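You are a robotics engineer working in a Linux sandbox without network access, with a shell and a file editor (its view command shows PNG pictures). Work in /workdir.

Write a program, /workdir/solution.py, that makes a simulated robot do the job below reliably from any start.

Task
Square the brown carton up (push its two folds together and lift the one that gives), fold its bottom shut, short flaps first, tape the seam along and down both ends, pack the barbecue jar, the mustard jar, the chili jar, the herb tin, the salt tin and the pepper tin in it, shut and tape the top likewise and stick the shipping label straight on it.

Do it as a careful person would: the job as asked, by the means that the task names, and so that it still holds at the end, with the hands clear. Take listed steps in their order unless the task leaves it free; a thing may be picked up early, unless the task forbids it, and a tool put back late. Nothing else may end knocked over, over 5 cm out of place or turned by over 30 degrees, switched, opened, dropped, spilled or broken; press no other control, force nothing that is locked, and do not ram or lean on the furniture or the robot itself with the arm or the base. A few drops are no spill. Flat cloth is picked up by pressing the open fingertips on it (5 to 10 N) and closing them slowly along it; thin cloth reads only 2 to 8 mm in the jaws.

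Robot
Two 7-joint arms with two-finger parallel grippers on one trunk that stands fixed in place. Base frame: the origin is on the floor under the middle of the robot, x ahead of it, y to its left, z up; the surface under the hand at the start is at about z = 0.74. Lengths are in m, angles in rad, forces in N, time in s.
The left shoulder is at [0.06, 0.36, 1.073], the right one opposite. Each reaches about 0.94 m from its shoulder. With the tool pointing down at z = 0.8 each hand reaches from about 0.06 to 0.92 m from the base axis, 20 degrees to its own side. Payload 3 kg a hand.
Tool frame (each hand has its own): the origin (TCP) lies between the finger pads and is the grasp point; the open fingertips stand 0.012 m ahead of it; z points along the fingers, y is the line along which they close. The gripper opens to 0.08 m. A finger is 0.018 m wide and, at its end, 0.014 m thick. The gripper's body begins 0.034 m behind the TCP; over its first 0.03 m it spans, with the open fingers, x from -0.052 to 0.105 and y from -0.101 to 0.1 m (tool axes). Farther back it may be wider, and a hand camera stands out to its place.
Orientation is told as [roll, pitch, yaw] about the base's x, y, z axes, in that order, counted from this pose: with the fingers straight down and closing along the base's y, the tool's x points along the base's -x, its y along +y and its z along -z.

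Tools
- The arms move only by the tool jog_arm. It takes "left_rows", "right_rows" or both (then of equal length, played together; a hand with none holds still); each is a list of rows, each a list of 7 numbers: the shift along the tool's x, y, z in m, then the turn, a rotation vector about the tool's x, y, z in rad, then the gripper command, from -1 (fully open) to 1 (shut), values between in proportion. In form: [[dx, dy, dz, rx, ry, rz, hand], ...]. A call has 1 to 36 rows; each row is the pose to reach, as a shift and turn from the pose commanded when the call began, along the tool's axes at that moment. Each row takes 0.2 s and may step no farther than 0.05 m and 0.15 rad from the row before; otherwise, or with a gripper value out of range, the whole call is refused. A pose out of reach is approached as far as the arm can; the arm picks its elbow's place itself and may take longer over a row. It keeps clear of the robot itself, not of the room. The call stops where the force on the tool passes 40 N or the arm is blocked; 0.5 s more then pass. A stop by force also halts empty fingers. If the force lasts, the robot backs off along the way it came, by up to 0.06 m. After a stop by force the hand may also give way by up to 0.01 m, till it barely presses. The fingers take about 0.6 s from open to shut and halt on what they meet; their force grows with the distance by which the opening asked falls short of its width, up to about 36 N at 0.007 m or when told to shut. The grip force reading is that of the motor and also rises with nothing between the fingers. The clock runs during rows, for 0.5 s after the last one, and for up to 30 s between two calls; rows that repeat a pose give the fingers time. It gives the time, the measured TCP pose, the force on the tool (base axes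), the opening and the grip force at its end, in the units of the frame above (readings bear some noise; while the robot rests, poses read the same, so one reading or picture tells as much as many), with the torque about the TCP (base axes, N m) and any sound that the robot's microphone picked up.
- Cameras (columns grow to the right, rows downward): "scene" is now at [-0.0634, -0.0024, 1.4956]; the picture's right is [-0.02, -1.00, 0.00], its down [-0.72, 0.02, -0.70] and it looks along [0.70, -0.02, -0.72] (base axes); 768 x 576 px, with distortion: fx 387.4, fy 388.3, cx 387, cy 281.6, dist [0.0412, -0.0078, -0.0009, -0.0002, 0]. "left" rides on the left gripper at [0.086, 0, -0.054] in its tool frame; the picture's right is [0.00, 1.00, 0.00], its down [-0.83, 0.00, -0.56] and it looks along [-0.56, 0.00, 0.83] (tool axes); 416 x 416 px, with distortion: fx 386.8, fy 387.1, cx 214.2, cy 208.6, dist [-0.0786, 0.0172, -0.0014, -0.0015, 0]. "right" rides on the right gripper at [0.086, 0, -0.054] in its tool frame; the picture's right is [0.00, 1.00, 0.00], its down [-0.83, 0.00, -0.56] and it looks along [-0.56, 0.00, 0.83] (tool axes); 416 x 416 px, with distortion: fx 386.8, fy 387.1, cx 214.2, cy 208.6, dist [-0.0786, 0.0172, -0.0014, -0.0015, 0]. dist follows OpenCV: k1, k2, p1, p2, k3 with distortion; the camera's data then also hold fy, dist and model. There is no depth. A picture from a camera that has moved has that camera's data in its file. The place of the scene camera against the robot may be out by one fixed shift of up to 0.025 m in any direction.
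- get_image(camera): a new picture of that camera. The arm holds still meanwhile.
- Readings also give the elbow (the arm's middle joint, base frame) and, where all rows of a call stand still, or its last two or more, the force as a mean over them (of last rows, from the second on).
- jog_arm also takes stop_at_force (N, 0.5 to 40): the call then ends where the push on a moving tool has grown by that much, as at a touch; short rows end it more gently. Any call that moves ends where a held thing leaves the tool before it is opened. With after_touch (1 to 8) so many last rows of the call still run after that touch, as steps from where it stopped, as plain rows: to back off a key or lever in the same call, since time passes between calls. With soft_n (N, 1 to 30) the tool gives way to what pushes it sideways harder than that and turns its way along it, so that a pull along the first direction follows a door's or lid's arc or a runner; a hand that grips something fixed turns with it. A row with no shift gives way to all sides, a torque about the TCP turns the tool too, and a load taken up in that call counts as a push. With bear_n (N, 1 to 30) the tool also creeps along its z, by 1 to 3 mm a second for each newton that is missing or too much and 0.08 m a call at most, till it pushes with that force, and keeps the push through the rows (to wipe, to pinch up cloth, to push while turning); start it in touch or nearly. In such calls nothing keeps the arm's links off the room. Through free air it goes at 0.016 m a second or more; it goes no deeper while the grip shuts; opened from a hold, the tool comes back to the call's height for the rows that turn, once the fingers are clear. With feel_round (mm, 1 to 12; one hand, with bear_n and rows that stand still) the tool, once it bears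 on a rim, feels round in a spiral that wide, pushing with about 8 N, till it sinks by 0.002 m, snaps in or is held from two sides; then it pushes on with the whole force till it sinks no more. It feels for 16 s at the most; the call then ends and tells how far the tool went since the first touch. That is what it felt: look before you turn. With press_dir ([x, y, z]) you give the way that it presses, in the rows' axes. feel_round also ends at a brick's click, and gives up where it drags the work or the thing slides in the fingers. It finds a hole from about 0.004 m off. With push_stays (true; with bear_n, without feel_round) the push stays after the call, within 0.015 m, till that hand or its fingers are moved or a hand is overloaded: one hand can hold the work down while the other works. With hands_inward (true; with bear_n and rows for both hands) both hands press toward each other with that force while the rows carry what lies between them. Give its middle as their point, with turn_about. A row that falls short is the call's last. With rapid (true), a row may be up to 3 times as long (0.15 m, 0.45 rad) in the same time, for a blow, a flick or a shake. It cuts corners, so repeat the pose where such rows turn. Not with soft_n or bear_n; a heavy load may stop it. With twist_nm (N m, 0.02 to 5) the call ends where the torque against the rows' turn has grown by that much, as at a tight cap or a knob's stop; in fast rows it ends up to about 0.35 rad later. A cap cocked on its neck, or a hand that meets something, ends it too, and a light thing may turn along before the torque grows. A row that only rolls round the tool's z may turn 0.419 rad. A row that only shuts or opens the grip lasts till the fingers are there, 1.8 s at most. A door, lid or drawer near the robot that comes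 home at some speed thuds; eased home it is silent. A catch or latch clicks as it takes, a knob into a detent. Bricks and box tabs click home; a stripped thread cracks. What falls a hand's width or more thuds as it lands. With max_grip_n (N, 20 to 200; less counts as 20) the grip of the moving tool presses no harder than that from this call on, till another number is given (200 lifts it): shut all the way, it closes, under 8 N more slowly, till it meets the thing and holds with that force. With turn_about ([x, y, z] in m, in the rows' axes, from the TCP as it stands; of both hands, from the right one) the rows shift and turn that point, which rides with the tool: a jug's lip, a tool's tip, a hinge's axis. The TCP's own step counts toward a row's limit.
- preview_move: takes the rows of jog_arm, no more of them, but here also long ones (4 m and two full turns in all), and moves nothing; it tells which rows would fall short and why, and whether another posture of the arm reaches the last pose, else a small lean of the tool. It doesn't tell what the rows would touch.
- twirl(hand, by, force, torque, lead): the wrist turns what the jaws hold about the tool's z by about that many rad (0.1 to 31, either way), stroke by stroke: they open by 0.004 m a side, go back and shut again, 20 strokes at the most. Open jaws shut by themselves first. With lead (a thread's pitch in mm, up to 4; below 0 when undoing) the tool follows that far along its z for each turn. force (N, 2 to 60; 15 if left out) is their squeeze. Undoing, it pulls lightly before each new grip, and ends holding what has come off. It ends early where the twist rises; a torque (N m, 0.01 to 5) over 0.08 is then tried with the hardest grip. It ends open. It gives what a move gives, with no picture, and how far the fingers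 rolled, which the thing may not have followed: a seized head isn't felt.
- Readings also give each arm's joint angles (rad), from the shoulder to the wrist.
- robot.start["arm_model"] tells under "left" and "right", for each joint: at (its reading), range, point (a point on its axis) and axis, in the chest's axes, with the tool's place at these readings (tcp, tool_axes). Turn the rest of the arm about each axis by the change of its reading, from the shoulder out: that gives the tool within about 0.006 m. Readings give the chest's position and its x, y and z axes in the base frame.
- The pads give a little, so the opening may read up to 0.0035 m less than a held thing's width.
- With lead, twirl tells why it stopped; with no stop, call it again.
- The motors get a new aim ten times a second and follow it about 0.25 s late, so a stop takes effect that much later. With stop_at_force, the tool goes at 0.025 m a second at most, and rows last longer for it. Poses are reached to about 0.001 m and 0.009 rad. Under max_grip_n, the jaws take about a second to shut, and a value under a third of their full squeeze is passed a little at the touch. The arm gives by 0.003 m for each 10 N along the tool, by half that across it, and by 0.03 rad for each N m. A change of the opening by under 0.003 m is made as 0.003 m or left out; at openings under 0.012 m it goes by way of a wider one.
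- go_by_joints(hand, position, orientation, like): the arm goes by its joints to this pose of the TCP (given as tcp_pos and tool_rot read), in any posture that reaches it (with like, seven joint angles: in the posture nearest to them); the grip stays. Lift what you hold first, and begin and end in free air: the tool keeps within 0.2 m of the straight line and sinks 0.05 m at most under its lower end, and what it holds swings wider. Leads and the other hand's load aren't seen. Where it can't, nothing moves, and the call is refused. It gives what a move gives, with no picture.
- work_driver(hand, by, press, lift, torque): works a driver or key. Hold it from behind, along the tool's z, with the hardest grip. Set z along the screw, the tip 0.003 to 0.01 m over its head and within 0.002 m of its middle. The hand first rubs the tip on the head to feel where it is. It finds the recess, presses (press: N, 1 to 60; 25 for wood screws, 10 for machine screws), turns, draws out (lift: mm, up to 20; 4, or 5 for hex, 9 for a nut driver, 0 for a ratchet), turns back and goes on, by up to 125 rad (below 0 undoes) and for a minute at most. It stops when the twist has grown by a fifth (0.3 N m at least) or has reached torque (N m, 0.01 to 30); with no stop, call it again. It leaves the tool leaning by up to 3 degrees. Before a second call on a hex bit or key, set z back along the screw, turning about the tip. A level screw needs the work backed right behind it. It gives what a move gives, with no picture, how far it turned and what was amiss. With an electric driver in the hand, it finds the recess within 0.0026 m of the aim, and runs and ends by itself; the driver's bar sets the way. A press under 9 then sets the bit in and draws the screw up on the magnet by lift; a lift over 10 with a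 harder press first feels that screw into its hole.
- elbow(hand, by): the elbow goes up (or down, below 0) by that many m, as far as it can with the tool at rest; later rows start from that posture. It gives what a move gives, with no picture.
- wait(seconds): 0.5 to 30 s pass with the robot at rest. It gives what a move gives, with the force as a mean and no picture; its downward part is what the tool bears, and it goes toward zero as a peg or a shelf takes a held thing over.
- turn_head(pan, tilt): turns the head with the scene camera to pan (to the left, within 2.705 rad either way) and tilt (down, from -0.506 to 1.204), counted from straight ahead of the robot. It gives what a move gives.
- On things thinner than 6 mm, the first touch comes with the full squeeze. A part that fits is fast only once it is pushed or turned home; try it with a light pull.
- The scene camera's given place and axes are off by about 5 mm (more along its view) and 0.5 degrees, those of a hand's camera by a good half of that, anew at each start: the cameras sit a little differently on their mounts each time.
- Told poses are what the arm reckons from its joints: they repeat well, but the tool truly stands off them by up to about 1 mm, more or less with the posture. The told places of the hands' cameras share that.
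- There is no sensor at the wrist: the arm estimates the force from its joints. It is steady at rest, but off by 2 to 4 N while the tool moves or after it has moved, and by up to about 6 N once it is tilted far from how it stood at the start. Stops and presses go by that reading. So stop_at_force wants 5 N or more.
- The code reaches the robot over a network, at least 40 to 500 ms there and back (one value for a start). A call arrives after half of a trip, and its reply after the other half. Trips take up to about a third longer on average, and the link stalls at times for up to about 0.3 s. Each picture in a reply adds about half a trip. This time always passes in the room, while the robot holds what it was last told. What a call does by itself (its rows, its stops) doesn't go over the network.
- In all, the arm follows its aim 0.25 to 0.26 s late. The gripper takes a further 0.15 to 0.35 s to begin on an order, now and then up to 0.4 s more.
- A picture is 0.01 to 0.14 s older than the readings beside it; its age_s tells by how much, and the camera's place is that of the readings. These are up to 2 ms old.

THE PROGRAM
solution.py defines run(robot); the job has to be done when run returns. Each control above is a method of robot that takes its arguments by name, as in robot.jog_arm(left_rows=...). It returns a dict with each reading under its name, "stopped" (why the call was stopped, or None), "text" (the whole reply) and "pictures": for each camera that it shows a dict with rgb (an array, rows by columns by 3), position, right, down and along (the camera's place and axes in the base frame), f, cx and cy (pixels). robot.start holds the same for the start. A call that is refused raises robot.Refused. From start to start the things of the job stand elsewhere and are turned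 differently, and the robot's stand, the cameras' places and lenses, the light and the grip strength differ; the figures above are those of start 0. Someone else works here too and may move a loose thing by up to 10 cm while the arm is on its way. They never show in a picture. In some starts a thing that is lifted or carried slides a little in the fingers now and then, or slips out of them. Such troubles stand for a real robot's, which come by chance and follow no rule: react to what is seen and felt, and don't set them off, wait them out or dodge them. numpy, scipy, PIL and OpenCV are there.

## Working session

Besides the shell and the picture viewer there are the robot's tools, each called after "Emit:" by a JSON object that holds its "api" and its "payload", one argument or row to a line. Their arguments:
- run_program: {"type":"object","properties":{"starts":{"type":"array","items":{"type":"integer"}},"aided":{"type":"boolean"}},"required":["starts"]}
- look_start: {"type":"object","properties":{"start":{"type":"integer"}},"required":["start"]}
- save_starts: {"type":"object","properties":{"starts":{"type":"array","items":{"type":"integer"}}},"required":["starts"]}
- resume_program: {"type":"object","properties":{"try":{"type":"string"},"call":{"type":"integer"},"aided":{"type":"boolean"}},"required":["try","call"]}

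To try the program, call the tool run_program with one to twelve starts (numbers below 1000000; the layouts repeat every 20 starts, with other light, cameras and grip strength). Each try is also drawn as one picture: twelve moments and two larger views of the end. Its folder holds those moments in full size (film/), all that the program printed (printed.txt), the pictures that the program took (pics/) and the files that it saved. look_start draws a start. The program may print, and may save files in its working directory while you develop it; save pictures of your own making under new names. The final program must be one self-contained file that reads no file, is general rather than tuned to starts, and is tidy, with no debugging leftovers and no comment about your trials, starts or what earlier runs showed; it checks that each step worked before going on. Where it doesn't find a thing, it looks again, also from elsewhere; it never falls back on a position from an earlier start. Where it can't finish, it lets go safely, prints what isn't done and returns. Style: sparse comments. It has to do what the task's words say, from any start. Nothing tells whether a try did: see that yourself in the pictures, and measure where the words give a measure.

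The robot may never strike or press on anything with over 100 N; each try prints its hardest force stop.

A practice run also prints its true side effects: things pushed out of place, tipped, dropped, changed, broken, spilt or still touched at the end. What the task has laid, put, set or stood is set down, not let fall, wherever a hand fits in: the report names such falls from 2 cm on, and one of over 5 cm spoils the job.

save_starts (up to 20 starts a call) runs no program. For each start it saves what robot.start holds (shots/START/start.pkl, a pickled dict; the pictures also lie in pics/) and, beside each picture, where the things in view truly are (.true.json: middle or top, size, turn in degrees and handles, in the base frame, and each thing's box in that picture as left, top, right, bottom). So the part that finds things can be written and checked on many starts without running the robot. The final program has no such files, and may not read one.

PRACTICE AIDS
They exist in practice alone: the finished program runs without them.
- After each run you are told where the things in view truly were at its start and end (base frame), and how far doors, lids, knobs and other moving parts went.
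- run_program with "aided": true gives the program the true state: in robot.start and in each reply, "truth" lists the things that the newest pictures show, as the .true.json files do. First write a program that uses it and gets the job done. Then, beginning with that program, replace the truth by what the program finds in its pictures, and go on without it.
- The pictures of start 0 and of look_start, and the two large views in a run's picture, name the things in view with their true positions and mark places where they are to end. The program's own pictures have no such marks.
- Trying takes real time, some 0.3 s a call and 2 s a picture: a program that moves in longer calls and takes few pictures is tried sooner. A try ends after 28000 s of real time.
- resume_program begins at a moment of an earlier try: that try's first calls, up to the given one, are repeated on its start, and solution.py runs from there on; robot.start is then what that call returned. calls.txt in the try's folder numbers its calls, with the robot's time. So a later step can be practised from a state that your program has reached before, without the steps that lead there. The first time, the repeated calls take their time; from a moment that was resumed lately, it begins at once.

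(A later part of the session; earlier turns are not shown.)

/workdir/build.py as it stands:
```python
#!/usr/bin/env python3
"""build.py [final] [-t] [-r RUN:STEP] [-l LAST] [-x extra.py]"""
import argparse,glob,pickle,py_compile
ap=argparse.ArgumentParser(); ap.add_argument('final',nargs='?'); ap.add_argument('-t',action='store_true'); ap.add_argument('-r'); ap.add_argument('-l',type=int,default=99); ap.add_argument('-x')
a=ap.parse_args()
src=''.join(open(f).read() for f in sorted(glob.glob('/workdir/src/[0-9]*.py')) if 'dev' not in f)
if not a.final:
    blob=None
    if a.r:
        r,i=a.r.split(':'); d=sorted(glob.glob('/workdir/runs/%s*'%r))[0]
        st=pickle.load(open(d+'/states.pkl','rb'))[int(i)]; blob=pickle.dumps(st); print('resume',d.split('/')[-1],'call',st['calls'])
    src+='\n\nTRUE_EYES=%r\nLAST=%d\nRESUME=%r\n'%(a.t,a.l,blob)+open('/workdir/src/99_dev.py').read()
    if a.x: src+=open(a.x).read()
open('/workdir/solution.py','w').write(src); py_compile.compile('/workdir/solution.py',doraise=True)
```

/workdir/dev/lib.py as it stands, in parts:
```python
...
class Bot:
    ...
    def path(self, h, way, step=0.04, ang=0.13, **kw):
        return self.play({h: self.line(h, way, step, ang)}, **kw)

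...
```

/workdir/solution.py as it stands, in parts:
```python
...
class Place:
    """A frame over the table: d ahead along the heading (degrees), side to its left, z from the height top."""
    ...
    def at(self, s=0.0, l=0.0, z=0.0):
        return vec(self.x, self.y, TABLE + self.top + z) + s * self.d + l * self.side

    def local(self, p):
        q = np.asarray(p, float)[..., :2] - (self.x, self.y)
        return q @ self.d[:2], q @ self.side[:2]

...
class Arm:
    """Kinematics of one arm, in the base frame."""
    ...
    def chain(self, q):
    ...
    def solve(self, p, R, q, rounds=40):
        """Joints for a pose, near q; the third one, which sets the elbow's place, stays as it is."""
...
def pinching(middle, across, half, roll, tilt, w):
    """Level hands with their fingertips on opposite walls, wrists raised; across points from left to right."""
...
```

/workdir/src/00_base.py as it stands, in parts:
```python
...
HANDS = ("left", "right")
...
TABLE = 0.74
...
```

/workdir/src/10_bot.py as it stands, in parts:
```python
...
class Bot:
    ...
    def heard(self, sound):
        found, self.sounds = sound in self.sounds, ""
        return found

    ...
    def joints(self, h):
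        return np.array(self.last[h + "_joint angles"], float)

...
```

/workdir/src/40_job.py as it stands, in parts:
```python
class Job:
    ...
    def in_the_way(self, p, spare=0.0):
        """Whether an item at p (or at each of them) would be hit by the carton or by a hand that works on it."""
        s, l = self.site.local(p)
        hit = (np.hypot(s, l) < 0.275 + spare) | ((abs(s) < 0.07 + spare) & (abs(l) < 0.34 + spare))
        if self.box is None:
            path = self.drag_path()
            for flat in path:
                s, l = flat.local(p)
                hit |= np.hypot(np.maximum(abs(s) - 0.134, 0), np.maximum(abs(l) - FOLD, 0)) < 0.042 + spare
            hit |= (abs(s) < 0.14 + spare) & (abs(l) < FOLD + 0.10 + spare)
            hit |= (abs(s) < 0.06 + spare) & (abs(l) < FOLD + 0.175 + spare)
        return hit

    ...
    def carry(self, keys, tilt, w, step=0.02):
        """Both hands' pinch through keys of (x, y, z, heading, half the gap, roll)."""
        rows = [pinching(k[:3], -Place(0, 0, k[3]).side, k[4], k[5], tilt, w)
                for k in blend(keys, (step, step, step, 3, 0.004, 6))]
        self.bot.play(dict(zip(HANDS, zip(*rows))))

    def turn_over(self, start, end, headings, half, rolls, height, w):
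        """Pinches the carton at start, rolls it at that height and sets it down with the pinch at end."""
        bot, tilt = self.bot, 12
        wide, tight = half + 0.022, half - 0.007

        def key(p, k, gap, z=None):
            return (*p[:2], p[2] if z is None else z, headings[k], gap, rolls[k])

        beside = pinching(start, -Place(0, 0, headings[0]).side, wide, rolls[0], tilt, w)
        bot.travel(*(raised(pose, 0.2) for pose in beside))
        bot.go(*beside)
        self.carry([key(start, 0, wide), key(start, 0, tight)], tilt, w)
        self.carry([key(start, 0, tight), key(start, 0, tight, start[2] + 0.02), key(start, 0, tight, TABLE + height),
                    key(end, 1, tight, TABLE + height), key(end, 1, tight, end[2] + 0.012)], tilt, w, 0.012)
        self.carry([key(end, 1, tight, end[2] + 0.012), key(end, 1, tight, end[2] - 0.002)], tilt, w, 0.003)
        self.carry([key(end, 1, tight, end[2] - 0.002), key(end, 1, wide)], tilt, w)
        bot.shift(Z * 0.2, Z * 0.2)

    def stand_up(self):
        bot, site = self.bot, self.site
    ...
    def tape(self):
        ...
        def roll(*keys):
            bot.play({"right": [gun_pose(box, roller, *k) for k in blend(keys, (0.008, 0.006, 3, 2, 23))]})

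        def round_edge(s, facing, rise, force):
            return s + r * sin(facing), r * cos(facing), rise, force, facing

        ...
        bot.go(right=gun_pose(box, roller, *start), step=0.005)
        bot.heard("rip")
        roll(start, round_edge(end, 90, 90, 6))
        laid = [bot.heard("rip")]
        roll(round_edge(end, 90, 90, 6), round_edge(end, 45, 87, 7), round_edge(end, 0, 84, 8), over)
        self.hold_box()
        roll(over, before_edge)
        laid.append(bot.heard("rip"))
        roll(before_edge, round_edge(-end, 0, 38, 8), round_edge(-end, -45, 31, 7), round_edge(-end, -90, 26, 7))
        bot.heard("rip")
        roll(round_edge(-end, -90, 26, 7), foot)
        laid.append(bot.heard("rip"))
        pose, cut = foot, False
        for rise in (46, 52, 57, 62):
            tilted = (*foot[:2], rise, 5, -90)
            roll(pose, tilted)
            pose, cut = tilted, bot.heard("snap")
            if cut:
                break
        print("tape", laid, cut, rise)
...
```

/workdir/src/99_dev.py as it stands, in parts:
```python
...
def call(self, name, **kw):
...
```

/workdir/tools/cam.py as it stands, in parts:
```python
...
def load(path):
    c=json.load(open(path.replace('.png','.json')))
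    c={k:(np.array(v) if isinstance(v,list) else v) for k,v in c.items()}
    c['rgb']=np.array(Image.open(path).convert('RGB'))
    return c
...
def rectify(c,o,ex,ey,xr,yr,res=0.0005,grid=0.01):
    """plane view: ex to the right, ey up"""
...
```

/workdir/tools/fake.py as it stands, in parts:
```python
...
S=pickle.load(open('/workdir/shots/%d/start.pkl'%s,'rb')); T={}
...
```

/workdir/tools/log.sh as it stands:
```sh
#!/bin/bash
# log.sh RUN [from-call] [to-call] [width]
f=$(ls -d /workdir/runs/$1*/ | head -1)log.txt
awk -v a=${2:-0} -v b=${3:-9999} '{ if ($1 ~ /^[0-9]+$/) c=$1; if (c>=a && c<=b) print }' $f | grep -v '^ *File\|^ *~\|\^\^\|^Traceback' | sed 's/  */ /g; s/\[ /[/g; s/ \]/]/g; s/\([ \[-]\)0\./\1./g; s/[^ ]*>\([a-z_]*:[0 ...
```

```bash
cd /workdir && tools/log.sh 050 170 999 230 | head -60
```

```text
 170 416.4 take_gun:794 | r [.498 -.406 1.06] F[-1 -1 -4] w0.0220 q[-.1 -.3 -. 2.4 -. 1. -.1]
 bbf=90.3 bw=90.8 fbf=90.3 lbf=90 rbf=90 rtf=0 rw=89.2
 held gun [-.054 .017 -.001]
 172 420.6 tape:847 | r [.586 -.365 1.155] F[1 -2 -4] w0.0220 q[-.3 .6 -.1 1.4 1.1 2.5 .8]
 173 423.9 tape:847 | r [.585 .079 1.154] F[1 -3 -4] w0.0220 q[.3 .6 .2 1.4 1.4 1.8 1.]
 174 425.8 tape:848 | r [.594 .085 1.067] F[1 -3 -3] w0.0220 q[.3 .8 .2 1.4 1.3 1.7 1.]
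 175 427.5 tape:849 | r [.581 .075 1.067] F[6 1 -3] w0.0220 q[.2 .7 .2 1.5 1.3 1.7 .9]
 176 430.4 tape:851 | r [.58 .074 1.122] F[5 0 -2] w0.0220 q[.2 .6 .2 1.5 1.3 1.8 1.] >> heard: rip, rip
 177 432.9 tape:853 | r [.528 .036 1.138] F[3 -1 8] w0.0220 q[.2 .4 .2 1.7 1.3 1.8 .8] >> heard: rip
 178 437.3 hold_box:823 | l [.414 .033 .945] F[2 1 0] w0.0751 q[2.1 -.2 -1.4 2.8 . -.2 -.3]
 179 438.7 hold_box:824 | l [.416 .029 .943] F[-2 0 39] w0.0748 q[2.2 -.2 -1.5 2.8 . -.2 -.3]
 180 440.4 hold_box:825 | l [.415 .03 .943] F[1 1 24] w0.0748 q[2.2 -.2 -1.5 2.8 . -.2 -.3]
 181 446.3 tape:855 | r [.274 -.156 1.092] F[2 -3 5] w0.0220 q[. -.3 . 2.7 1.1 2. -.2] >> heard: rip, rip, rip, rip, rip
 182 448.9 tape:857 | r [.226 -.193 1.048] F[0 -2 6] w0.0220 q[. -.3 -.1 2.9 .9 1.9 -.7] >> heard: rip
 183 451.8 tape:859 | r [.222 -.195 .987] F[1 -3 9] w0.0281 q[. -.1 -.1 2.9 .9 1.8 -.9] >> heard: rip
 184 454.2 tape:864 | r [.265 -.164 1.041] F[-2 -4 10] w0.0304 q[.1 -.2 -. 2.8 1. 1.9 -.4] >> heard: rip
 185 455.5 tape:864 | r [.279 -.153 1.052] F[0 -3 12] w0.0316 q[.1 -.2 -. 2.7 1.1 1.9 -.2] >> heard: rip
 186 456.9 tape:864 | r [.292 -.143 1.06] F[0 -4 15] w0.0325 q[.1 -.2 -. 2.7 1.1 1.9 -.1] >> heard: rip
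 187 458.2 tape:864 | r [.304 -.133 1.067] F[-1 -5 18] w0.0336 q[.1 -.1 . 2.6 1.1 1.9 -.]
 188 460.2 tape:870 | r [.315 -.189 1.172] F[1 -2 -3] w0.0223 q[. -.3 -.1 2.5 1.1 2.1 .3] >> heard: rip
 189 462.9 tape:871 | l [.384 .07 1.038] F[2 1 -1] w0.0751 q[1. -.5 -.3 2.9 .1 .1 -.3]
 190 464.2 return_gun:798 | r [.316 -.23 1.171] F[1 -2 -4] w0.0223 q[-. -.3 -.2 2.5 1. 2.2 .3] >> heard: snap
 191 467.5 return_gun:798 | r [.498 -.406 1.03] F[-1 0 -2] w0.0220 q[-.1 -.3 -. 2.5 -. .9 -.1]
 192 468.6 return_gun:798 | r [.498 -.406 1.03] F[-1 1 -3] w0.0220 q[-.1 -.3 -. 2.5 -. .9 -.1]
 193 470.9 return_gun:799 | r [.499 -.406 .788] F[-2 0 -2] w0.0220 q[-.1 .3 -. 2.6 . .2 -.1]
 194 473.2 return_gun:800 | r [.499 -.407 .77] F[-1 0 0] w0.0220 q[-.1 .4 -. 2.6 . .2 -.1] >> stopped in row 1 (right hand): TOUCH
 195 475.0 return_gun:801 | r [.499 -.407 .77] F[-1 0 1] w0.0600 q[-.1 .4 -. 2.6 . .2 -.1]
 196 476.1 grip_gun:764 | r [.498 -.406 .805] F[0 2 1] w0.0600 q[-.1 .3 -. 2.6 . .3 -.1]
 197 477.9 grip_gun:765 | r [.498 -.406 .785] F[-1 0 1] w0.0600 q[-.1 .3 -. 2.6 . .3 -.1]
 198 480.0 grip_gun:766 | r [.498 -.406 .785] F[-1 0 2] w0.0220 q[-.1 .3 -. 2.6 . .3 -.1]
 199 482.1 slide_gun:774 | r [.498 -.45 .785] F[0 -1 2] w0.0220 q[-.2 .3 -. 2.5 . .3 -.2]
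 200 484.2 slide_gun:775 | r [.498 -.45 .785] F[-1 -1 2] w0.0600 q[-.2 .3 -. 2.5 . .3 -.2]
 201 486.4 return_gun:804 | r [.502 -.45 1.035] F[0 0 0] w0.0600 q[-.1 -.2 -.1 2.4 -. 1. -.2]
=== 6 turn the carton upright (after call 201)
 202 487.5 find_box:462 | r [.503 -.449 1.047] F[0 0 0] w0.0600 q[-.1 -.2 -.1 2.4 -. 1. -.2]
 203 491.8 find_box:463 | l [.354 .129 1.142] F[0 -1 0] w0.0800 q[.9 -.6 -.2 2.4 -.1 1.3 -.2] | r [.56 -.17 1.144] F[-2 0 2] w0.0800 q[.3 -.1 .1 2. . 1.3 -1.9]
 204 494.4 find_box:463 | l [.354 .129 1.145] F[1 -1 0] w0.0800 q[.4 -.6 .2 2.4 .1 1.3 -.4]
 205 495.5 find_box:463 | l [.355 .111 1.146] F[0 -1 0] w0.0800 q[.4 -.6 .2 2.4 .1 1.3 -.3] | r [.553 -.153 1.146] F[0 0 2] w0.0800 q[.3 -.1 .1 2. . 1.2 -1.8]
 box [.454 -.021 37.] [.453 -.02 37.] z .921 tilt 90 bbf=90.3 bw=90.8 fbf=90.3 lbf=90 lw=89.2 rbf=90 rw=89.2
 208 497.7 turn_over:657 | l [.355 .129 1.146] F[0 -1 0] w0.0800 q[.4 -.6 .2 2.4 .1 1.3 -.4] | r [.554 -.171 1.146] F[0 0 2] w0.0800 q[.3 -.1 .1 2. . 1.2 -1.9]
 209 501.7 turn_over:657 | l [.379 .131 1.046] F[3 0 -2] w0.0699 q[.8 -.7 -.3 3. 2.5 .6 -2.8] | r [.528 -.17 1.047] F[1 -2 1] w0.0699 q[. .4 -. 1.9 1. 1.9 -2.4]
 210 503.0 turn_over:657 | l [.378 .078 1.047] F[4 1 0] w0.0699 q[.8 -.5 -.2 2.9 2.7 .6 -2.9] | r [.526 -.118 1.046] F[0 -3 1] w0.0699 q[.1 .4 . 1.9 1. 1.8 -2.4]
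 211 505.1 turn_over:658 | l [.377 .078 .847] F[4 0 -1] w0.0699 q[.8 .3 -.2 2.9 2.8 1.4 -3.1] | r [.526 -.117 .846] F[1 -3 2] w0.0699 q[.1 .8 . 1.8 1. 1.6 -2.7]
 212 507.6 carry:646 | l [.391 .06 .847] F[-7 14 5] w0.0699 q[.8 .3 -.2 2.8 2.8 1.3 -3.1] | r [.514 -.102 .846] F[12 -17 0] w0.0699 q[.1 .7 .1 1.9 1. 1.6 -2.7]
 213 517.5 carry:646 | l [.4 .06 .942] F[-4 18 -1] w0.0702 q[-1.2 1. 1.4 2.8 2.8 .7 -1.2] | r [.518 -.106 .941] F[8 -19 0] w0.0705 q[.3 .5 -.2 2. 1.2 1.7 .2]
 214 521.3 carry:646 | l [.4 .061 .842] F[2 2 1] w0.0699 q[-1. 1.3 1.1 2.7 2.6 .7 -1.] | r [.518 -.106 .839] F[2 -5 1] w0.0699 q[.3 .8 -.2 1.8 1.1 1.7 .4] >> the left forearm leant on something, up to 39 N >> hardest press of base
 step()
 self.turn_over(box.at(z=height - box.top), site.at(z=UPTURNED - height), (box.heading, site.heading),
 HALF_W + CARD, (180, 0), .2, .07)
 self.carry([key(start, 0, tight), key(start, 0, tight, start[2] + .02), key(start, 0, tight, TABLE + height),
 key(end, 1, tight, TABLE + height), key(end, 1, tight, end[2] + .012)], tilt, w, .012)
 self.bot.play(dict(zip(HANDS, zip(*rows))))
 raise Trouble("a move fell short (%s)" % (reply["stopped"] or "out of reach"))
<run_path>.Trouble: a move fell short (stopped in row 12 (left hand): the arm was blocked (forearm on something outside); the commanded pose is now the measured one)

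 bbf=90.1 btf=1 bw=90.8 fbf=90.2 ftf=0.2 lbf=89.9 ltf=-0 lw=89.2 rbf=89.9 rtf=0 rw=89.2
```

View /workdir/runs/050_start11/film.png

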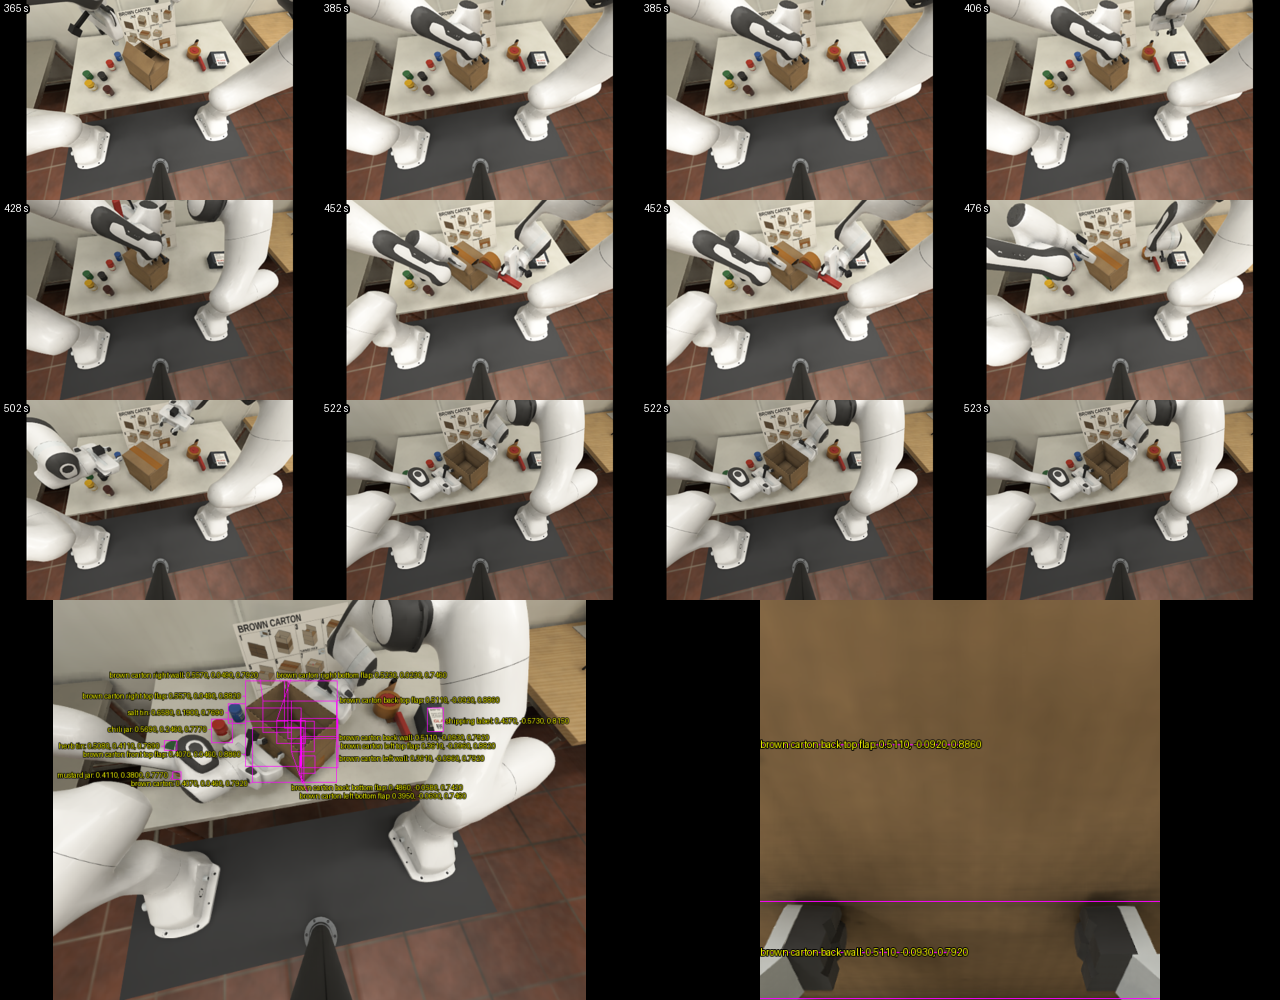

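```bash
cd /workdir && cat tools/fake.py | head -70; python3 - <<'E'
import pickle,numpy as np,importlib.util
np.set_printoptions(precision=3,suppress=True)
sp=importlib.util.spec_from_file_location('s','solution.py'); S=importlib.util.module_from_spec(sp); sp.loader.exec_module(S)
st=pickle.load(open('shots/11/start.pkl','rb')); A=S.Arm(st,'left')
print(A.range.T)
box=S.Place(.454,-.021,37)
for q in ([.8,.3,-.2,2.8,2.8,1.3,-3.1],[-1.,1.3,1.1,2.7,2.6,.7,-1.]):
    p,R,pts,l=A.chain(np.array(q)); print(p); print(pts[3:])
p,R,_=S.pinching(box.at(z=.0857),-box.side,.082,0,12,.07)[0]
for e in (-.5,-.2,.2,.6):
    q,err=A.solve(p,R,[.3,.3,e,2.8,2.8,1.3,0]); pts=A.chain(q)[2]; print(q,err); print(np.c_[(*box.local(pts[3:]),pts[3:,2])])
E
```

```text
"""kinematic dry run of solution.py (true eyes)"""
import sys,pickle,json,glob,os,numpy as np
s=int(sys.argv[1]); g={'__file__':'solution.py'}; exec(compile(open('/workdir/solution.py').read(),'solution.py','exec'),g)
S=pickle.load(open('/workdir/shots/%d/start.pkl'%s,'rb')); T={}
for k in (s,4):
    for f in glob.glob('/workdir/shots/%d/pics/*.true.json'%k):
        d=json.load(open(f))
        for t in (d if isinstance(d,list) else d.get('things',d)): T.setdefault(t['name'],t)
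Rot=g['Rotation']; D=g['TOOL_DOWN']
class R:
    Refused=ValueError
    def __init__(s):
        s.start=S; s.st=dict(S); s.arm={h:g['Arm'](S,h) for h in g['HANDS']}; s.st['stopped']=None
    def jog_arm(s,**kw):
        txt=[]
        for h in g['HANDS']:
            rows=kw.get(h+'_rows')
            if not rows: continue
            p0=np.array(s.st[h+'_tcp_pos']); R0=Rot.from_euler('xyz',s.st[h+'_tool_rot']).as_matrix()@D; q=np.array(s.st[h+'_joint angles']); pp,Rp=p0,R0; worst=0
            for r in rows:
                p=p0+R0@r[:3]; R=R0@Rot.from_rotvec(r[3:6]).as_matrix()
                assert np.linalg.norm(p-pp)<=0.05 and np.linalg.norm(g['rotvec'](Rp.T@R))<=0.15,(h,np.linalg.norm(p-pp),np.linalg.norm(g['rotvec'](Rp.T@R)))
                q,e=s.arm[h].solve(p,R,q,15); worst=max(worst,e); pp,Rp=p,R
            if worst>2e-3: txt.append('IK %s %.3f'%(h,worst))
            w=(1-r[6])*0.04
            s.st.update({h+'_tcp_pos':p,h+'_tool_rot':Rot.from_matrix(R@D).as_euler('xyz'),h+'_joint angles':q,h+'_grip_width':w if w>0 else 0.05 if h=='left' else 0.022}); n=len(rows)
        s.st['clock']+=0.2*n+0.7; s.st['text']='\n'.join(txt+['heard: rip, snap'][:0]); return dict(s.st)
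    def go_by_joints(s,hand,position,orientation,like):
        q0=np.array(s.st[hand+'_joint angles']); q=np.array(like); A=s.arm[hand]; p0=A.chain(q0)[0]; p1=A.chain(q)[0]
        dev=max(np.linalg.norm(A.chain(q0+(q-q0)*f)[0]-(p0+(p1-p0)*f)) for f in (.25,.5,.75))
        s.st.update({hand+'_tcp_pos':np.array(position),hand+'_tool_rot':orientation,hand+'_joint angles':q,'text':'DEV %.3f'%dev}); s.st['clock']+=2; return dict(s.st)
    def wait(s,seconds): s.st['clock']+=seconds; s.st['text']=''; return dict(s.st)
    def get_image(s,camera): return dict(s.st,truth=list(T.values()),pictures={camera:{'rgb':np.zeros((2,2,3))}})
E_=g['TrueEyes']
E_.flat=lambda s,x:x; E_.tube=lambda s,x:x; E_.box=lambda s,x,f,c=None:(x,f); E_.item=lambda s,n,p,b=0:p
os.makedirs('/tmp/fake',exist_ok=True); os.chdir('/tmp/fake'); g['run'](R())
[[-2.862 -1.728 -2.862  0.105 -2.862 -0.576 -3.648]
 [ 2.862  1.728  2.862  3.037  2.862  3.124  2.077]]
[0.398 0.069 0.836]
[[0.19  0.249 1.351]
 [0.286 0.21  0.972]
 [0.286 0.21  0.972]
 [0.34  0.147 0.861]]
[0.36  0.034 0.855]
[[0.292 0.585 1.121]
 [0.324 0.241 0.934]
 [0.324 0.241 0.934]
 [0.308 0.117 0.874]]
[ 1.205  0.41  -0.5    2.783  2.832  1.405  0.192] 0.03008897790684303
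[[-0.101  0.346  1.334]
 [-0.014  0.28   0.957]
 [-0.014  0.28   0.957]
 [-0.005  0.194  0.848]]
[ 0.846  0.365 -0.2    2.774  2.832  1.372  0.073] 0.009803711955788814
[[-0.054  0.355  1.339]
 [-0.006  0.279  0.957]
 [-0.006  0.279  0.957]
 [-0.002  0.193  0.849]]
[ 0.375  0.369  0.2    2.763  2.792  1.321 -0.063] 1.198361835862985e-05
[[-0.     0.372  1.339]
 [ 0.005  0.279  0.957]
 [ 0.005  0.279  0.957]
 [-0.     0.192  0.849]]
[-0.116  0.459  0.6    2.747  2.711  1.242 -0.232] 3.143541946463659e-05
[[ 0.065  0.4    1.326]
 [ 0.02   0.279  0.955]
 [ 0.02   0.279  0.955]
 [-0.     0.192  0.849]]
```

```bash
cd /workdir && python3 - <<'E'
import sys; sys.path.insert(0,'tools'); from ed import *
sub('J','''        self.carry([key(start, 0, tight), key(start, 0, tight, start[2] + 0.02), key(start, 0, tight, TABLE + height),
                    key(end, 1, tight, TABLE + height), key(end, 1, tight, end[2] + 0.012)], tilt, w, 0.012)
''','''        self.carry([key(start, 0, tight), key(start, 0, tight, start[2] + 0.02), key(start, 0, tight, TABLE + height),
                    key(end, 1, tight, TABLE + height)], tilt, w, 0.012)
        for h in HANDS:
            if abs(bot.joints(h)[2]) > 0.7:  # the roll has swung the elbow down
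                bot.call("elbow", hand=h, by=0.3)
        self.carry([key(end, 1, tight, TABLE + height), key(end, 1, tight, end[2] + 0.012)], tilt, w, 0.012)
''')
sub('J','''        roll(before_edge, round_edge(-end, 0, 38, 8), round_edge(-end, -45, 31, 7), round_edge(-end, -90, 26, 7))
        bot.heard("rip")
        roll(round_edge(-end, -90, 26, 7), foot)
''','''        below_edge = (-end - r, -0.013, 25, 7, -90)
        roll(before_edge, round_edge(-end, 0, 38, 8), round_edge(-end, -45, 31, 3), (-end - r, -0.005, 26, 2, -90), below_edge)
        bot.heard("rip")
        roll(below_edge, foot)
''')
sub('J',"(abs(s) < 0.07 + spare) & (abs(l) < 0.34 + spare))","(abs(s) < 0.08 + spare) & (abs(l) < 0.35 + spare))")
E
./build.py -t -r 048_start11:5
```

```text
resume 048_start11 call 143
```

Emit:
{"api": "resume_program", "payload": {
  "try": "047_start11",
  "call": 143,
  "aided": true
}}

```text
start 11: the program ran to its end; ended at 971 s after 286 calls; force stops 1, the hardest at 42 N; side effects: mo carton front top is still touched; mo gun is still touched; pepper tin was let fall 2 cm into its place; picture: runs/051_start11/film.png
truly, at the start (base frame, m): barbecue jar middle [0.346, 0.262, 0.777], turned 147.0 degrees; brown carton inside top [0.375, -0.048, 0.828], turned -75.0 degrees; mustard jar middle [0.427, 0.173, 0.777], turned 6.0 degrees; chili jar middle [0.569, 0.246, 0.777], turned 2.0 degrees; herb tin middle [0.301, 0.145, 0.769], turned 83.0 degrees; salt tin middle [0.552, 0.141, 0.769], turned -26.0 degrees; pepper tin middle [0.481, 0.309, 0.769], turned 132.0 degrees; shipping label middle [0.437, -0.573, 0.815], turned -99.0 degrees; brown carton back top flap middle [0.551, -0.178, 0.752], turned to 0.0 degrees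 (shut 90.0, open 0.0); brown carton back wall middle [0.461, -0.202, 0.752], turned to 178.0 degrees (shut 90.0, open 0.0); brown carton back bottom flap middle [0.37, -0.225, 0.752], turned to 0.0 degrees (shut 90.0, open 0.0); leaflet middle [0.781, -0.097, 0.873], turned -81.0 degrees; brown carton front top flap middle [0.509, -0.014, 0.742], turned to 0.0 degrees (shut 90.0, open 0.0); brown carton left top flap middle [0.496, 0.019, 0.749], turned to 0.0 degrees (shut 90.0, open 0.0); brown carton left wall middle [0.409, -0.003, 0.749], turned to 2.0 degrees (shut 90.0, open 0.0); brown carton front bottom flap middle [0.327, -0.061, 0.742], turned to 0.0 degrees (shut 90.0, open 0.0)
truly, at the end (base frame, m): brown carton middle [0.408, 0.052, 0.792], turned 41.0 degrees; shipping label middle [0.437, -0.573, 0.815], turned -99.0 degrees; brown carton front top flap middle [0.436, 0.019, 0.843], turned to 90.0 degrees (shut 90.0, open 0.0); red tape gun middle [0.271, -0.169, 0.939], turned 39.0 degrees; brown carton left top flap middle [0.405, -0.065, 0.839], turned to 89.7 degrees (shut 90.0, open 0.0); brown carton back top flap middle [0.494, -0.046, 0.843], turned to 89.9 degrees (shut 90.0, open 0.0); brown carton left wall middle [0.373, -0.093, 0.792], turned to 89.5 degrees (shut 90.0, open 0.0); leaflet middle [0.781, -0.097, 0.873], turned -81.0 degrees
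truly, parts that move: brown carton back top flap turns from 90 (shut) to 0 (open) degrees: 0 at the start, -106.7 to 90.3 on the way, 89.9 at the end; brown carton back wall turns from 90 (shut) to 0 (open) degrees: 178 at the start, 90.4 to 178 on the way, 90.5 at the end; brown carton back bottom flap turns from 90 (shut) to 0 (open) degrees: 0 at the start, 0 to 90.3 on the way, 90 at the end; brown carton front top flap turns from 90 (shut) to 0 (open) degrees: 0 at the start, -111 to 90.3 on the way, 90 at the end; brown carton left top flap turns from 90 (shut) to 0 (open) degrees: 0 at the start, -109.4 to 98.5 on the way, 89.7 at the end; brown carton left wall turns from 90 (shut) to 0 (open) degrees: 2 at the start, 2 to 89.6 on the way, 89.5 at the end; brown carton front bottom flap turns from 90 (shut) to 0 (open) degrees: 0 at the start, 0 to 90.3 on the way, 90 at the end; brown carton left bottom flap turns from 90 (shut) to 0 (open) degrees: 87.9 at the start, 87.9 to 90 on the way, 89.7 at the end
tape [True, True, False] False 62
FAILED in tape the top Trouble('a move fell short (stopped in row 4 (right hand): the force on the tool passed its limit at 42 N (the readings are from after the stop); the commanded pose is now the measured one)')
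```

```bash
cd /workdir && tools/log.sh 051 181 191 170; echo ...; tools/log.sh 051 212 222 250; echo ...; tools/log.sh 051 222 999 130 | grep -v '^ [0-9]' | cut -c1-150; tools/log.sh 051 412 999 200 | head -14
```

```text
 181 443.6 hold_box:829 | l [.416 .03 .943] F[0 0 23] w0.0745 q[2.2 -.2 -1.5 2.8 .1 -.2 -.3]
 182 449.7 tape:859 | r [.275 -.157 1.091] F[2 -1 5] w0.0220 q[-.3 -.3 .3 2.7 1.1 2. -.3] >> heard: rip, rip, rip, rip, rip
 183 453.0 tape:862 | r [.22 -.197 1.033] F[-20 -18 20] w0.0226 q[-.3 -.3 .2 2.9 .9 2. -.8] >> heard: rip
 184 455.6 tape:864 | r [.219 -.199 .987] F[-17 -20 14] w0.0275 q[-.3 -.1 .2 2.9 .9 1.8 -.9]
 185 458.1 tape:869 | r [.266 -.164 1.04] F[0 -3 12] w0.0299 q[-.2 -.2 .2 2.8 1. 1.9 -.4] >> heard: rip
 186 459.6 tape:869 | r [.281 -.153 1.051] F[-1 -5 13] w0.0307 q[-.2 -.2 .3 2.7 1.1 1.9 -.2] >> heard: rip
 187 461.1 tape:869 | r [.293 -.143 1.059] F[0 -4 14] w0.0316 q[-.2 -.2 .3 2.7 1.1 1.9 -.1]
 188 462.3 tape:869 | r [.306 -.134 1.066] F[-3 -4 17] w0.0325 q[-.2 -.1 .3 2.6 1.1 1.9 -.] >> heard: rip
 189 464.5 tape:875 | r [.316 -.189 1.171] F[1 -2 -4] w0.0223 q[-.3 -.3 .2 2.5 1.1 2.2 .3] >> heard: rip
 190 467.1 tape:876 | l [.386 .069 1.039] F[2 0 -1] w0.0745 q[1. -.5 -.3 2.9 .1 .1 -.3]
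 191 468.4 return_gun:802 | r [.316 -.23 1.171] F[1 -1 -4] w0.0223 q[-.3 -.3 .1 2.5 1. 2.3 .2] >> heard: snap
...
 212 511.2 turn_over:658 | l [.382 .08 .847] F[2 0 -2] w0.0696 q[2.6 -.5 -2.2 2.8 2.7 1.2 -3.5] | r [.545 -.105 .847] F[0 -2 0] w0.0699 q[-.2 .9 .4 1.7 .8 1.6 -2.5]
 213 513.6 carry:646 | l [.398 .063 .847] F[-6 13 3] w0.0696 q[2.6 -.6 -2.2 2.8 2.7 1.2 -3.5] | r [.532 -.09 .846] F[10 -16 0] w0.0699 q[-.1 .8 .4 1.8 .8 1.5 -2.5]
 214 521.9 carry:646 | l [.401 .06 .942] F[-4 15 0] w0.0696 q[2. -1. -1.7 2.8 2.9 .7 -1.3] | r [.521 -.105 .941] F[9 -17 -1] w0.0702 q[. .5 .1 2. 1.1 1.6 .3]
 215 523.4 carry:646 | l [.402 .06 .942] F[-4 16 -2] w0.0699 q[1.9 -1.2 -1.7 2.7 2.8 .6 -1.1] | r [.52 -.105 .942] F[10 -19 0] w0.0702 q[. .5 .1 1.9 1. 1.7 .6]
 216 526.2 turn_over:664 | l [.402 .062 .941] F[-5 15 -2] w0.0699 q[1.4 -.1 -.8 2.8 2.7 1. .1] >> left hand out of reach, approached as far as the arm can: row 1
 217 528.9 carry:646 | l [.401 .062 .839] F[-4 14 -1] w0.0699 q[1.2 .4 -.5 2.8 2.9 1.4 .2] | r [.519 -.104 .84] F[8 -16 1] w0.0699 q[.1 .7 .1 1.9 1. 1.6 .5]
 218 530.8 carry:646 | l [.401 .061 .828] F[-5 15 9] w0.0696 q[1.1 .4 -.4 2.8 2.9 1.4 .2] | r [.52 -.105 .828] F[7 -18 6] w0.0702 q[.1 .8 .1 1.8 1. 1.6 .5]
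 219 533.3 carry:646 | l [.389 .079 .828] F[4 1 -1] w0.0696 q[1.1 .4 -.5 2.8 2.8 1.5 .1] | r [.532 -.12 .828] F[0 -3 0] w0.0699 q[.1 .8 .1 1.8 1. 1.6 .5]
 220 535.5 turn_over:668 | l [.388 .08 1.028] F[3 -1 -2] w0.0696 q[1.1 -.5 -.5 2.9 2.7 .6 .1] | r [.532 -.121 1.028] F[1 -3 1] w0.0699 q[. .4 .1 1.9 1. 1.8 .7]
=== 7 open the top flaps (after call 220)
 221 536.7 find_box:463 | l [.388 .129 1.028] F[4 0 -2] w0.0696 q[1. -.6 -.5 3. 2.5 .6 .2] | r [.531 -.171 1.028] F[0 -2 2] w0.0699 q[-. .4 .1 1.9 1. 1.8 .7]
 222 542.5 find_box:463 | l [.364 .13 1.063] F[0 -1 0] w0.0795 q[.8 -.5 -.1 2.6 -.1 1.1 -.3] | r [.556 -.17 1.063] F[0 0 1] w0.0798 q[.1 -. .3 2.1 . 1. -1.8]
...
 box [.46 -.02 35.7] [.464 -.012 41.] z .921 tilt 90 btf=1.1 bw=90.5 ftf=-1 ltf=-0 lw=89.5 rtf=0 rw=89.5
 box [.464 -.012 41.] [.465 -.013 39.] z .748 tilt 90 btf=-58 bw=90.5 ftf=-60.6 ltf=-59.7 lw=89.5 rtf=-60
=== 8 pack the barbecue jar (after call 246)
 item barbecue jar [.346 .262] [.346, .262, .777] 0 
 box [.465 -.013 39.] [.465 -.013 39.] z .748 tilt 90 btf=-58 bw=90.5 fbf=90.1 ftf=-60.6 rtf=-60 rw=89.5
 item barbecue jar [.381 -.025] [.379, -.022, .784] 0 
=== 9 pack the mustard jar (after call 261)
 item mustard jar [.41 .38] [.411, .38, .777] 0 
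 box [.465 -.013 39.] [.465 -.013 39.] z .748 tilt 90 bbf=90 btf=-58 bw=90.5 ftf=-60.6 ltf=-59.7 rtf=-60
 item mustard jar [.494 .067] [.494, .066, .784] 0 
=== 10 pack the chili jar (after call 277)
 item chili jar [.569 .246] [.569, .246, .777] 0 
 item chili jar [.57 .25] [.57, .25, .777] 0 
 box [.465 -.013 39.] [.465 -.013 39.] z .748 tilt 90 btf=-57.9 bw=90.5 ftf=-60.5 rbf=89.8 rtf=-60 rw=89.5
 item chili jar [.437 .021] [.437, .022, .78] 0 
=== 11 pack the herb tin (after call 304)
 item herb tin [.51 .41] [.508, .411, .769] 0 
 box [.465 -.013 39.] [.465 -.013 39.] z .748 tilt 90 bbf=90 btf=-57.9 bw=90.5 ftf=-60.5 ltf=-59.7 rtf=-60
 item herb tin [.427 -.082] [.433, -.079, .776] 0 
=== 12 pack the salt tin (after call 320)
 item salt tin [.66 .19] [.658, .19, .769] 0 
 box [.465 -.013 39.] [.462 -.018 39.] z .748 tilt 90 btf=-57.9 bw=90.5 ftf=-60.5 rbf=89.7 rtf=-60 rw=89.5
 item salt tin [.538 .005] [.536, .002, .776] 0 
=== 13 pack the pepper tin (after call 336)
 item pepper tin [.481 .309] [.481, .309, .769] 0 
 box [.462 -.018 39.] [.462 -.018 39.] z .748 tilt 90 btf=-57.9 bw=90.5 ftf=-60.5 rbf=89.7 rtf=-60 rw=89.5
 item pepper tin [.481 -.041] [.475, -.048, .772] 0 
=== 14 fold the top shut (after call 352)
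 box [.462 -.018 39.] [.462 -.018 39.] z .748 tilt 90 btf=-57.9 bw=90.5 ftf=-60.5 ltf=-59.6 lw=89.5 rtf=-60 rw=89.5
 box [.462 -.018 39.] [.462 -.018 39.] z .748 tilt 90 btf=-57.9 bw=90.5 ftf=-60.5 ltf=54.6 lw=89.5 rtf=55.2 rw=89.5
 box [.462 -.018 39.] [.462 -.018 39.] z .748 tilt 90 btf=42.1 bw=90.5 ftf=41.2 ltf=87 lw=89.5 rtf=87.1 rw=89.5
=== 15 tape the top (after call 387)
 box [.462 -.018 39.] [.462 -.018 39.] z .748 tilt 90 bbf=90 btf=90.3 bw=90.5 fbf=90 ftf=90.3 lbf=89.7 ltf=90 lw=89.5
 gun [.498 -.45 .] [.498 -.45 .]
 gun [.498 -.406 .] [.498 -.406 .]
 btf=90.3 bw=90.5 fbf=90 ftf=90.3 lbf=89.7 ltf=90 lw=89.5
 held gun [-.053 .018 -.]
 step()
 roll(below_edge, foot)
 bot.play({"right": [gun_pose(box, roller, *k) for k in blend(keys, (0.008, .006, 3, 2, 23))]})
 raise Trouble("a move fell short (%s)" % (reply["stopped"] or "out of reach"))
<run_path>.Trouble: a move fell short (stopped in row 4 (right hand): the force on the tool passed its limit at 42 N (the readings

 btf=89.9 ftf=90 ltf=89.7 lw=89.5
 412 930.8 grip_gun:770 | r [.498 -.407 .769] F[0 0 3] w0.0220 q[-.1 .4 . 2.6 -. .2 -.1]
 413 933.8 take_gun:798 | r [.499 -.406 .977] F[-1 -1 -4] w0.0220 q[-.1 -.2 . 2.5 . .8 -.1]
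 btf=90.3 bw=90.5 fbf=90 ftf=90.3 lbf=89.7 ltf=90 lw=89.5
 held gun [-.053 .018 -.]
 415 937.8 tape:851 | r [.592 -.364 1.073] F[1 -4 -4] w0.0220 q[-.3 .7 . 1.4 .9 2.4 .7]
 416 941.1 tape:851 | r [.589 .087 1.074] F[1 -3 -4] w0.0220 q[.2 .8 .3 1.4 1.3 1.7 .9]
 417 943.2 tape:852 | r [.597 .093 .986] F[1 -2 -4] w0.0220 q[.2 .9 .3 1.3 1.2 1.7 .9]
 418 944.8 tape:853 | r [.583 .083 .986] F[4 0 -3] w0.0220 q[.2 .9 .3 1.4 1.2 1.7 .9] >> heard: rip, snap, rip, snap, rip
 419 947.8 tape:855 | r [.583 .082 1.042] F[3 -2 -1] w0.0220 q[.2 .8 .3 1.4 1.2 1.7 1.] >> heard: snap, rip, rip
 420 950.5 tape:857 | r [.533 .042 1.053] F[2 -2 -3] w0.0220 q[.1 .6 .3 1.7 1.2 1.7 .7] >> heard: rip
 421 955.2 hold_box:827 | l [.419 .033 .864] F[1 1 1] w0.0748 q[-.5 .5 1. 2.4 -2.3 .2 1.7]
 422 956.6 hold_box:828 | l [.42 .034 .86] F[1 1 23] w0.0745 q[-.5 .6 1. 2.4 -2.3 .2 1.7]
 423 958.3 hold_box:829 | l [.42 .034 .86] F[2 1 20] w0.0745 q[-.5 .6 1. 2.4 -2.3 .2 1.7]
 424 964.2 tape:859 | r [.287 -.159 1.01] F[2 -3 0] w0.0220 q[-.1 -. .2 2.7 1. 1.9 -.4] >> heard: snap, rip, snap, rip
```

View /workdir/runs/051_start11/film.png

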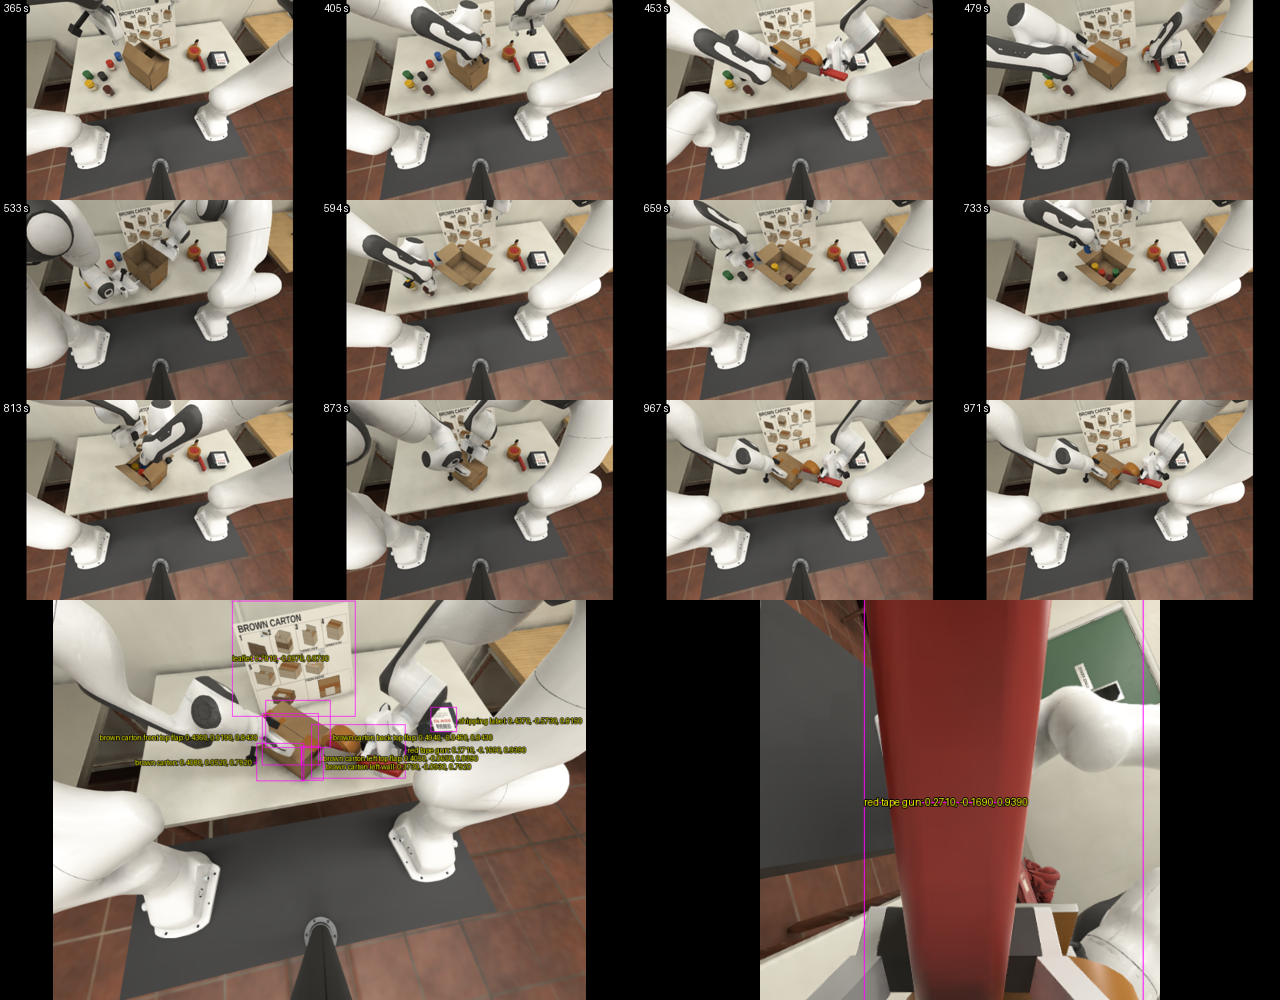

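```bash
cd /workdir && cat > tools/shots.py <<'E'
import pickle,glob,cv2,numpy as np
def shots(r):
    S=pickle.load(open(sorted(glob.glob('/workdir/runs/%s*'%r))[0]+'/shots.pkl','rb'))
    for s in S: s['pic']['rgb']=cv2.imdecode(np.frombuffer(s['pic']['rgb'],np.uint8),1)
    return S
E
python3 - <<'E'
import sys; sys.path.insert(0,'tools'); from shots import *; from cam import *
from PIL import Image
S=[s for s in shots('051') if s.get('what')=='gun']
print(len(S),[s['pic']['position'] for s in S])
a=Image.fromarray(S[1]['pic']['rgb']).rotate(180).resize((832,832),Image.BICUBIC)
b=rectify(S[1]['pic'],(0.498,-0.406,0.798),(0,-1,0),(1,0,0),(-0.1,0.08),(0.05,0.26),0.00025)
im=Image.new('RGB',(832+b.width,840)); im.paste(a,(0,0)); im.paste(b,(832,0)); im.save('v/a.png')
E
```

```text
4 [array([ 0.4416, -0.4492,  1.0344]), array([ 0.4419, -0.4055,  1.0342]), array([ 0.4406, -0.4498,  1.0348]), array([ 0.4415, -0.406 ,  1.035 ])]
```

View /workdir/v/a.png

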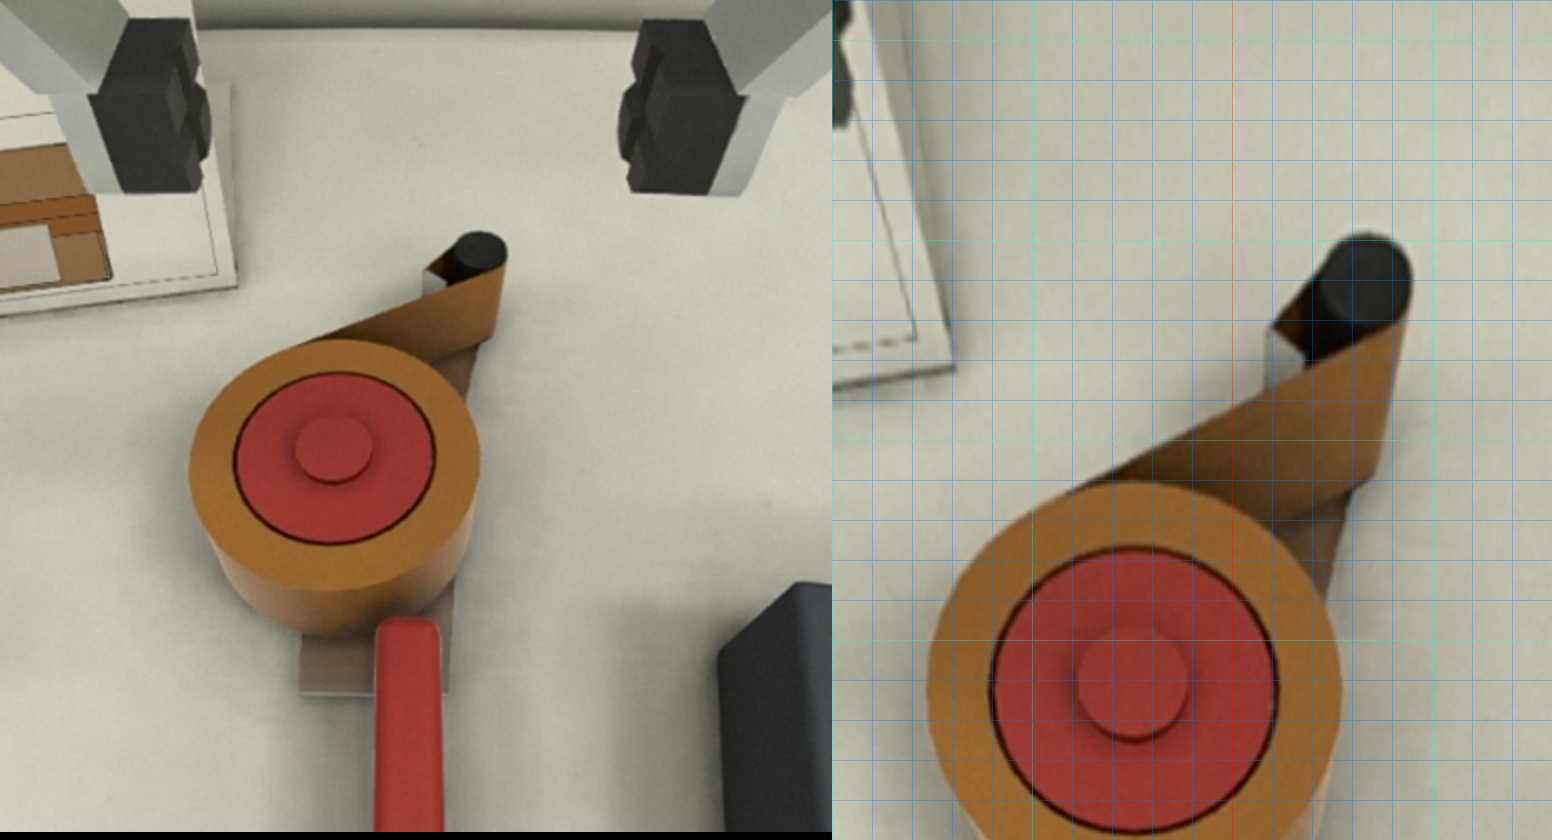

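```bash
cd /workdir && ls runs/051_start11/film/ && python3 - <<'E'
from PIL import Image
import glob
fs=sorted(glob.glob('runs/051_start11/film/*'))
print([Image.open(f).size for f in fs][:3])
a=Image.open(fs[2]).convert('RGB'); w,h=a.size; k=w/768
b=Image.open(fs[10]).convert('RGB')
box=tuple(int(v*k) for v in (270,110,520,270))
im=Image.new('RGB',(1500,480)); im.paste(a.crop(box).resize((750,480),Image.BICUBIC),(0,0)); im.paste(b.crop(box).resize((750,480),Image.BICUBIC),(750,0)); im.save('v/a.png')
E
tools/log.sh 051 424 999 200 | head -4
```

```text
00_365s.png
01_405s.png
02_453s.png
03_479s.png
04_533s.png
05_594s.png
06_659s.png
07_733s.png
08_813s.png
09_873s.png
10_967s.png
11_971s.png
[(640, 400), (640, 400), (640, 400)]
 424 964.2 tape:859 | r [.287 -.159 1.01] F[2 -3 0] w0.0220 q[-.1 -. .2 2.7 1. 1.9 -.4] >> heard: snap, rip, snap, rip
 425 967.5 tape:862 | r [.231 -.202 .955] F[-20 -22 21] w0.0223 q[-.2 .1 .1 2.8 .9 1.8 -.9] >> heard: rip
 426 969.0 tape:864 | r [.229 -.203 .943] F[1 -4 -3] w0.0220 q[-.2 .1 .1 2.8 .8 1.7 -1.] >> stopped in row 4 (right hand): the force on the tool passed its limit at 42 N (the readings are from after t
 step()
```

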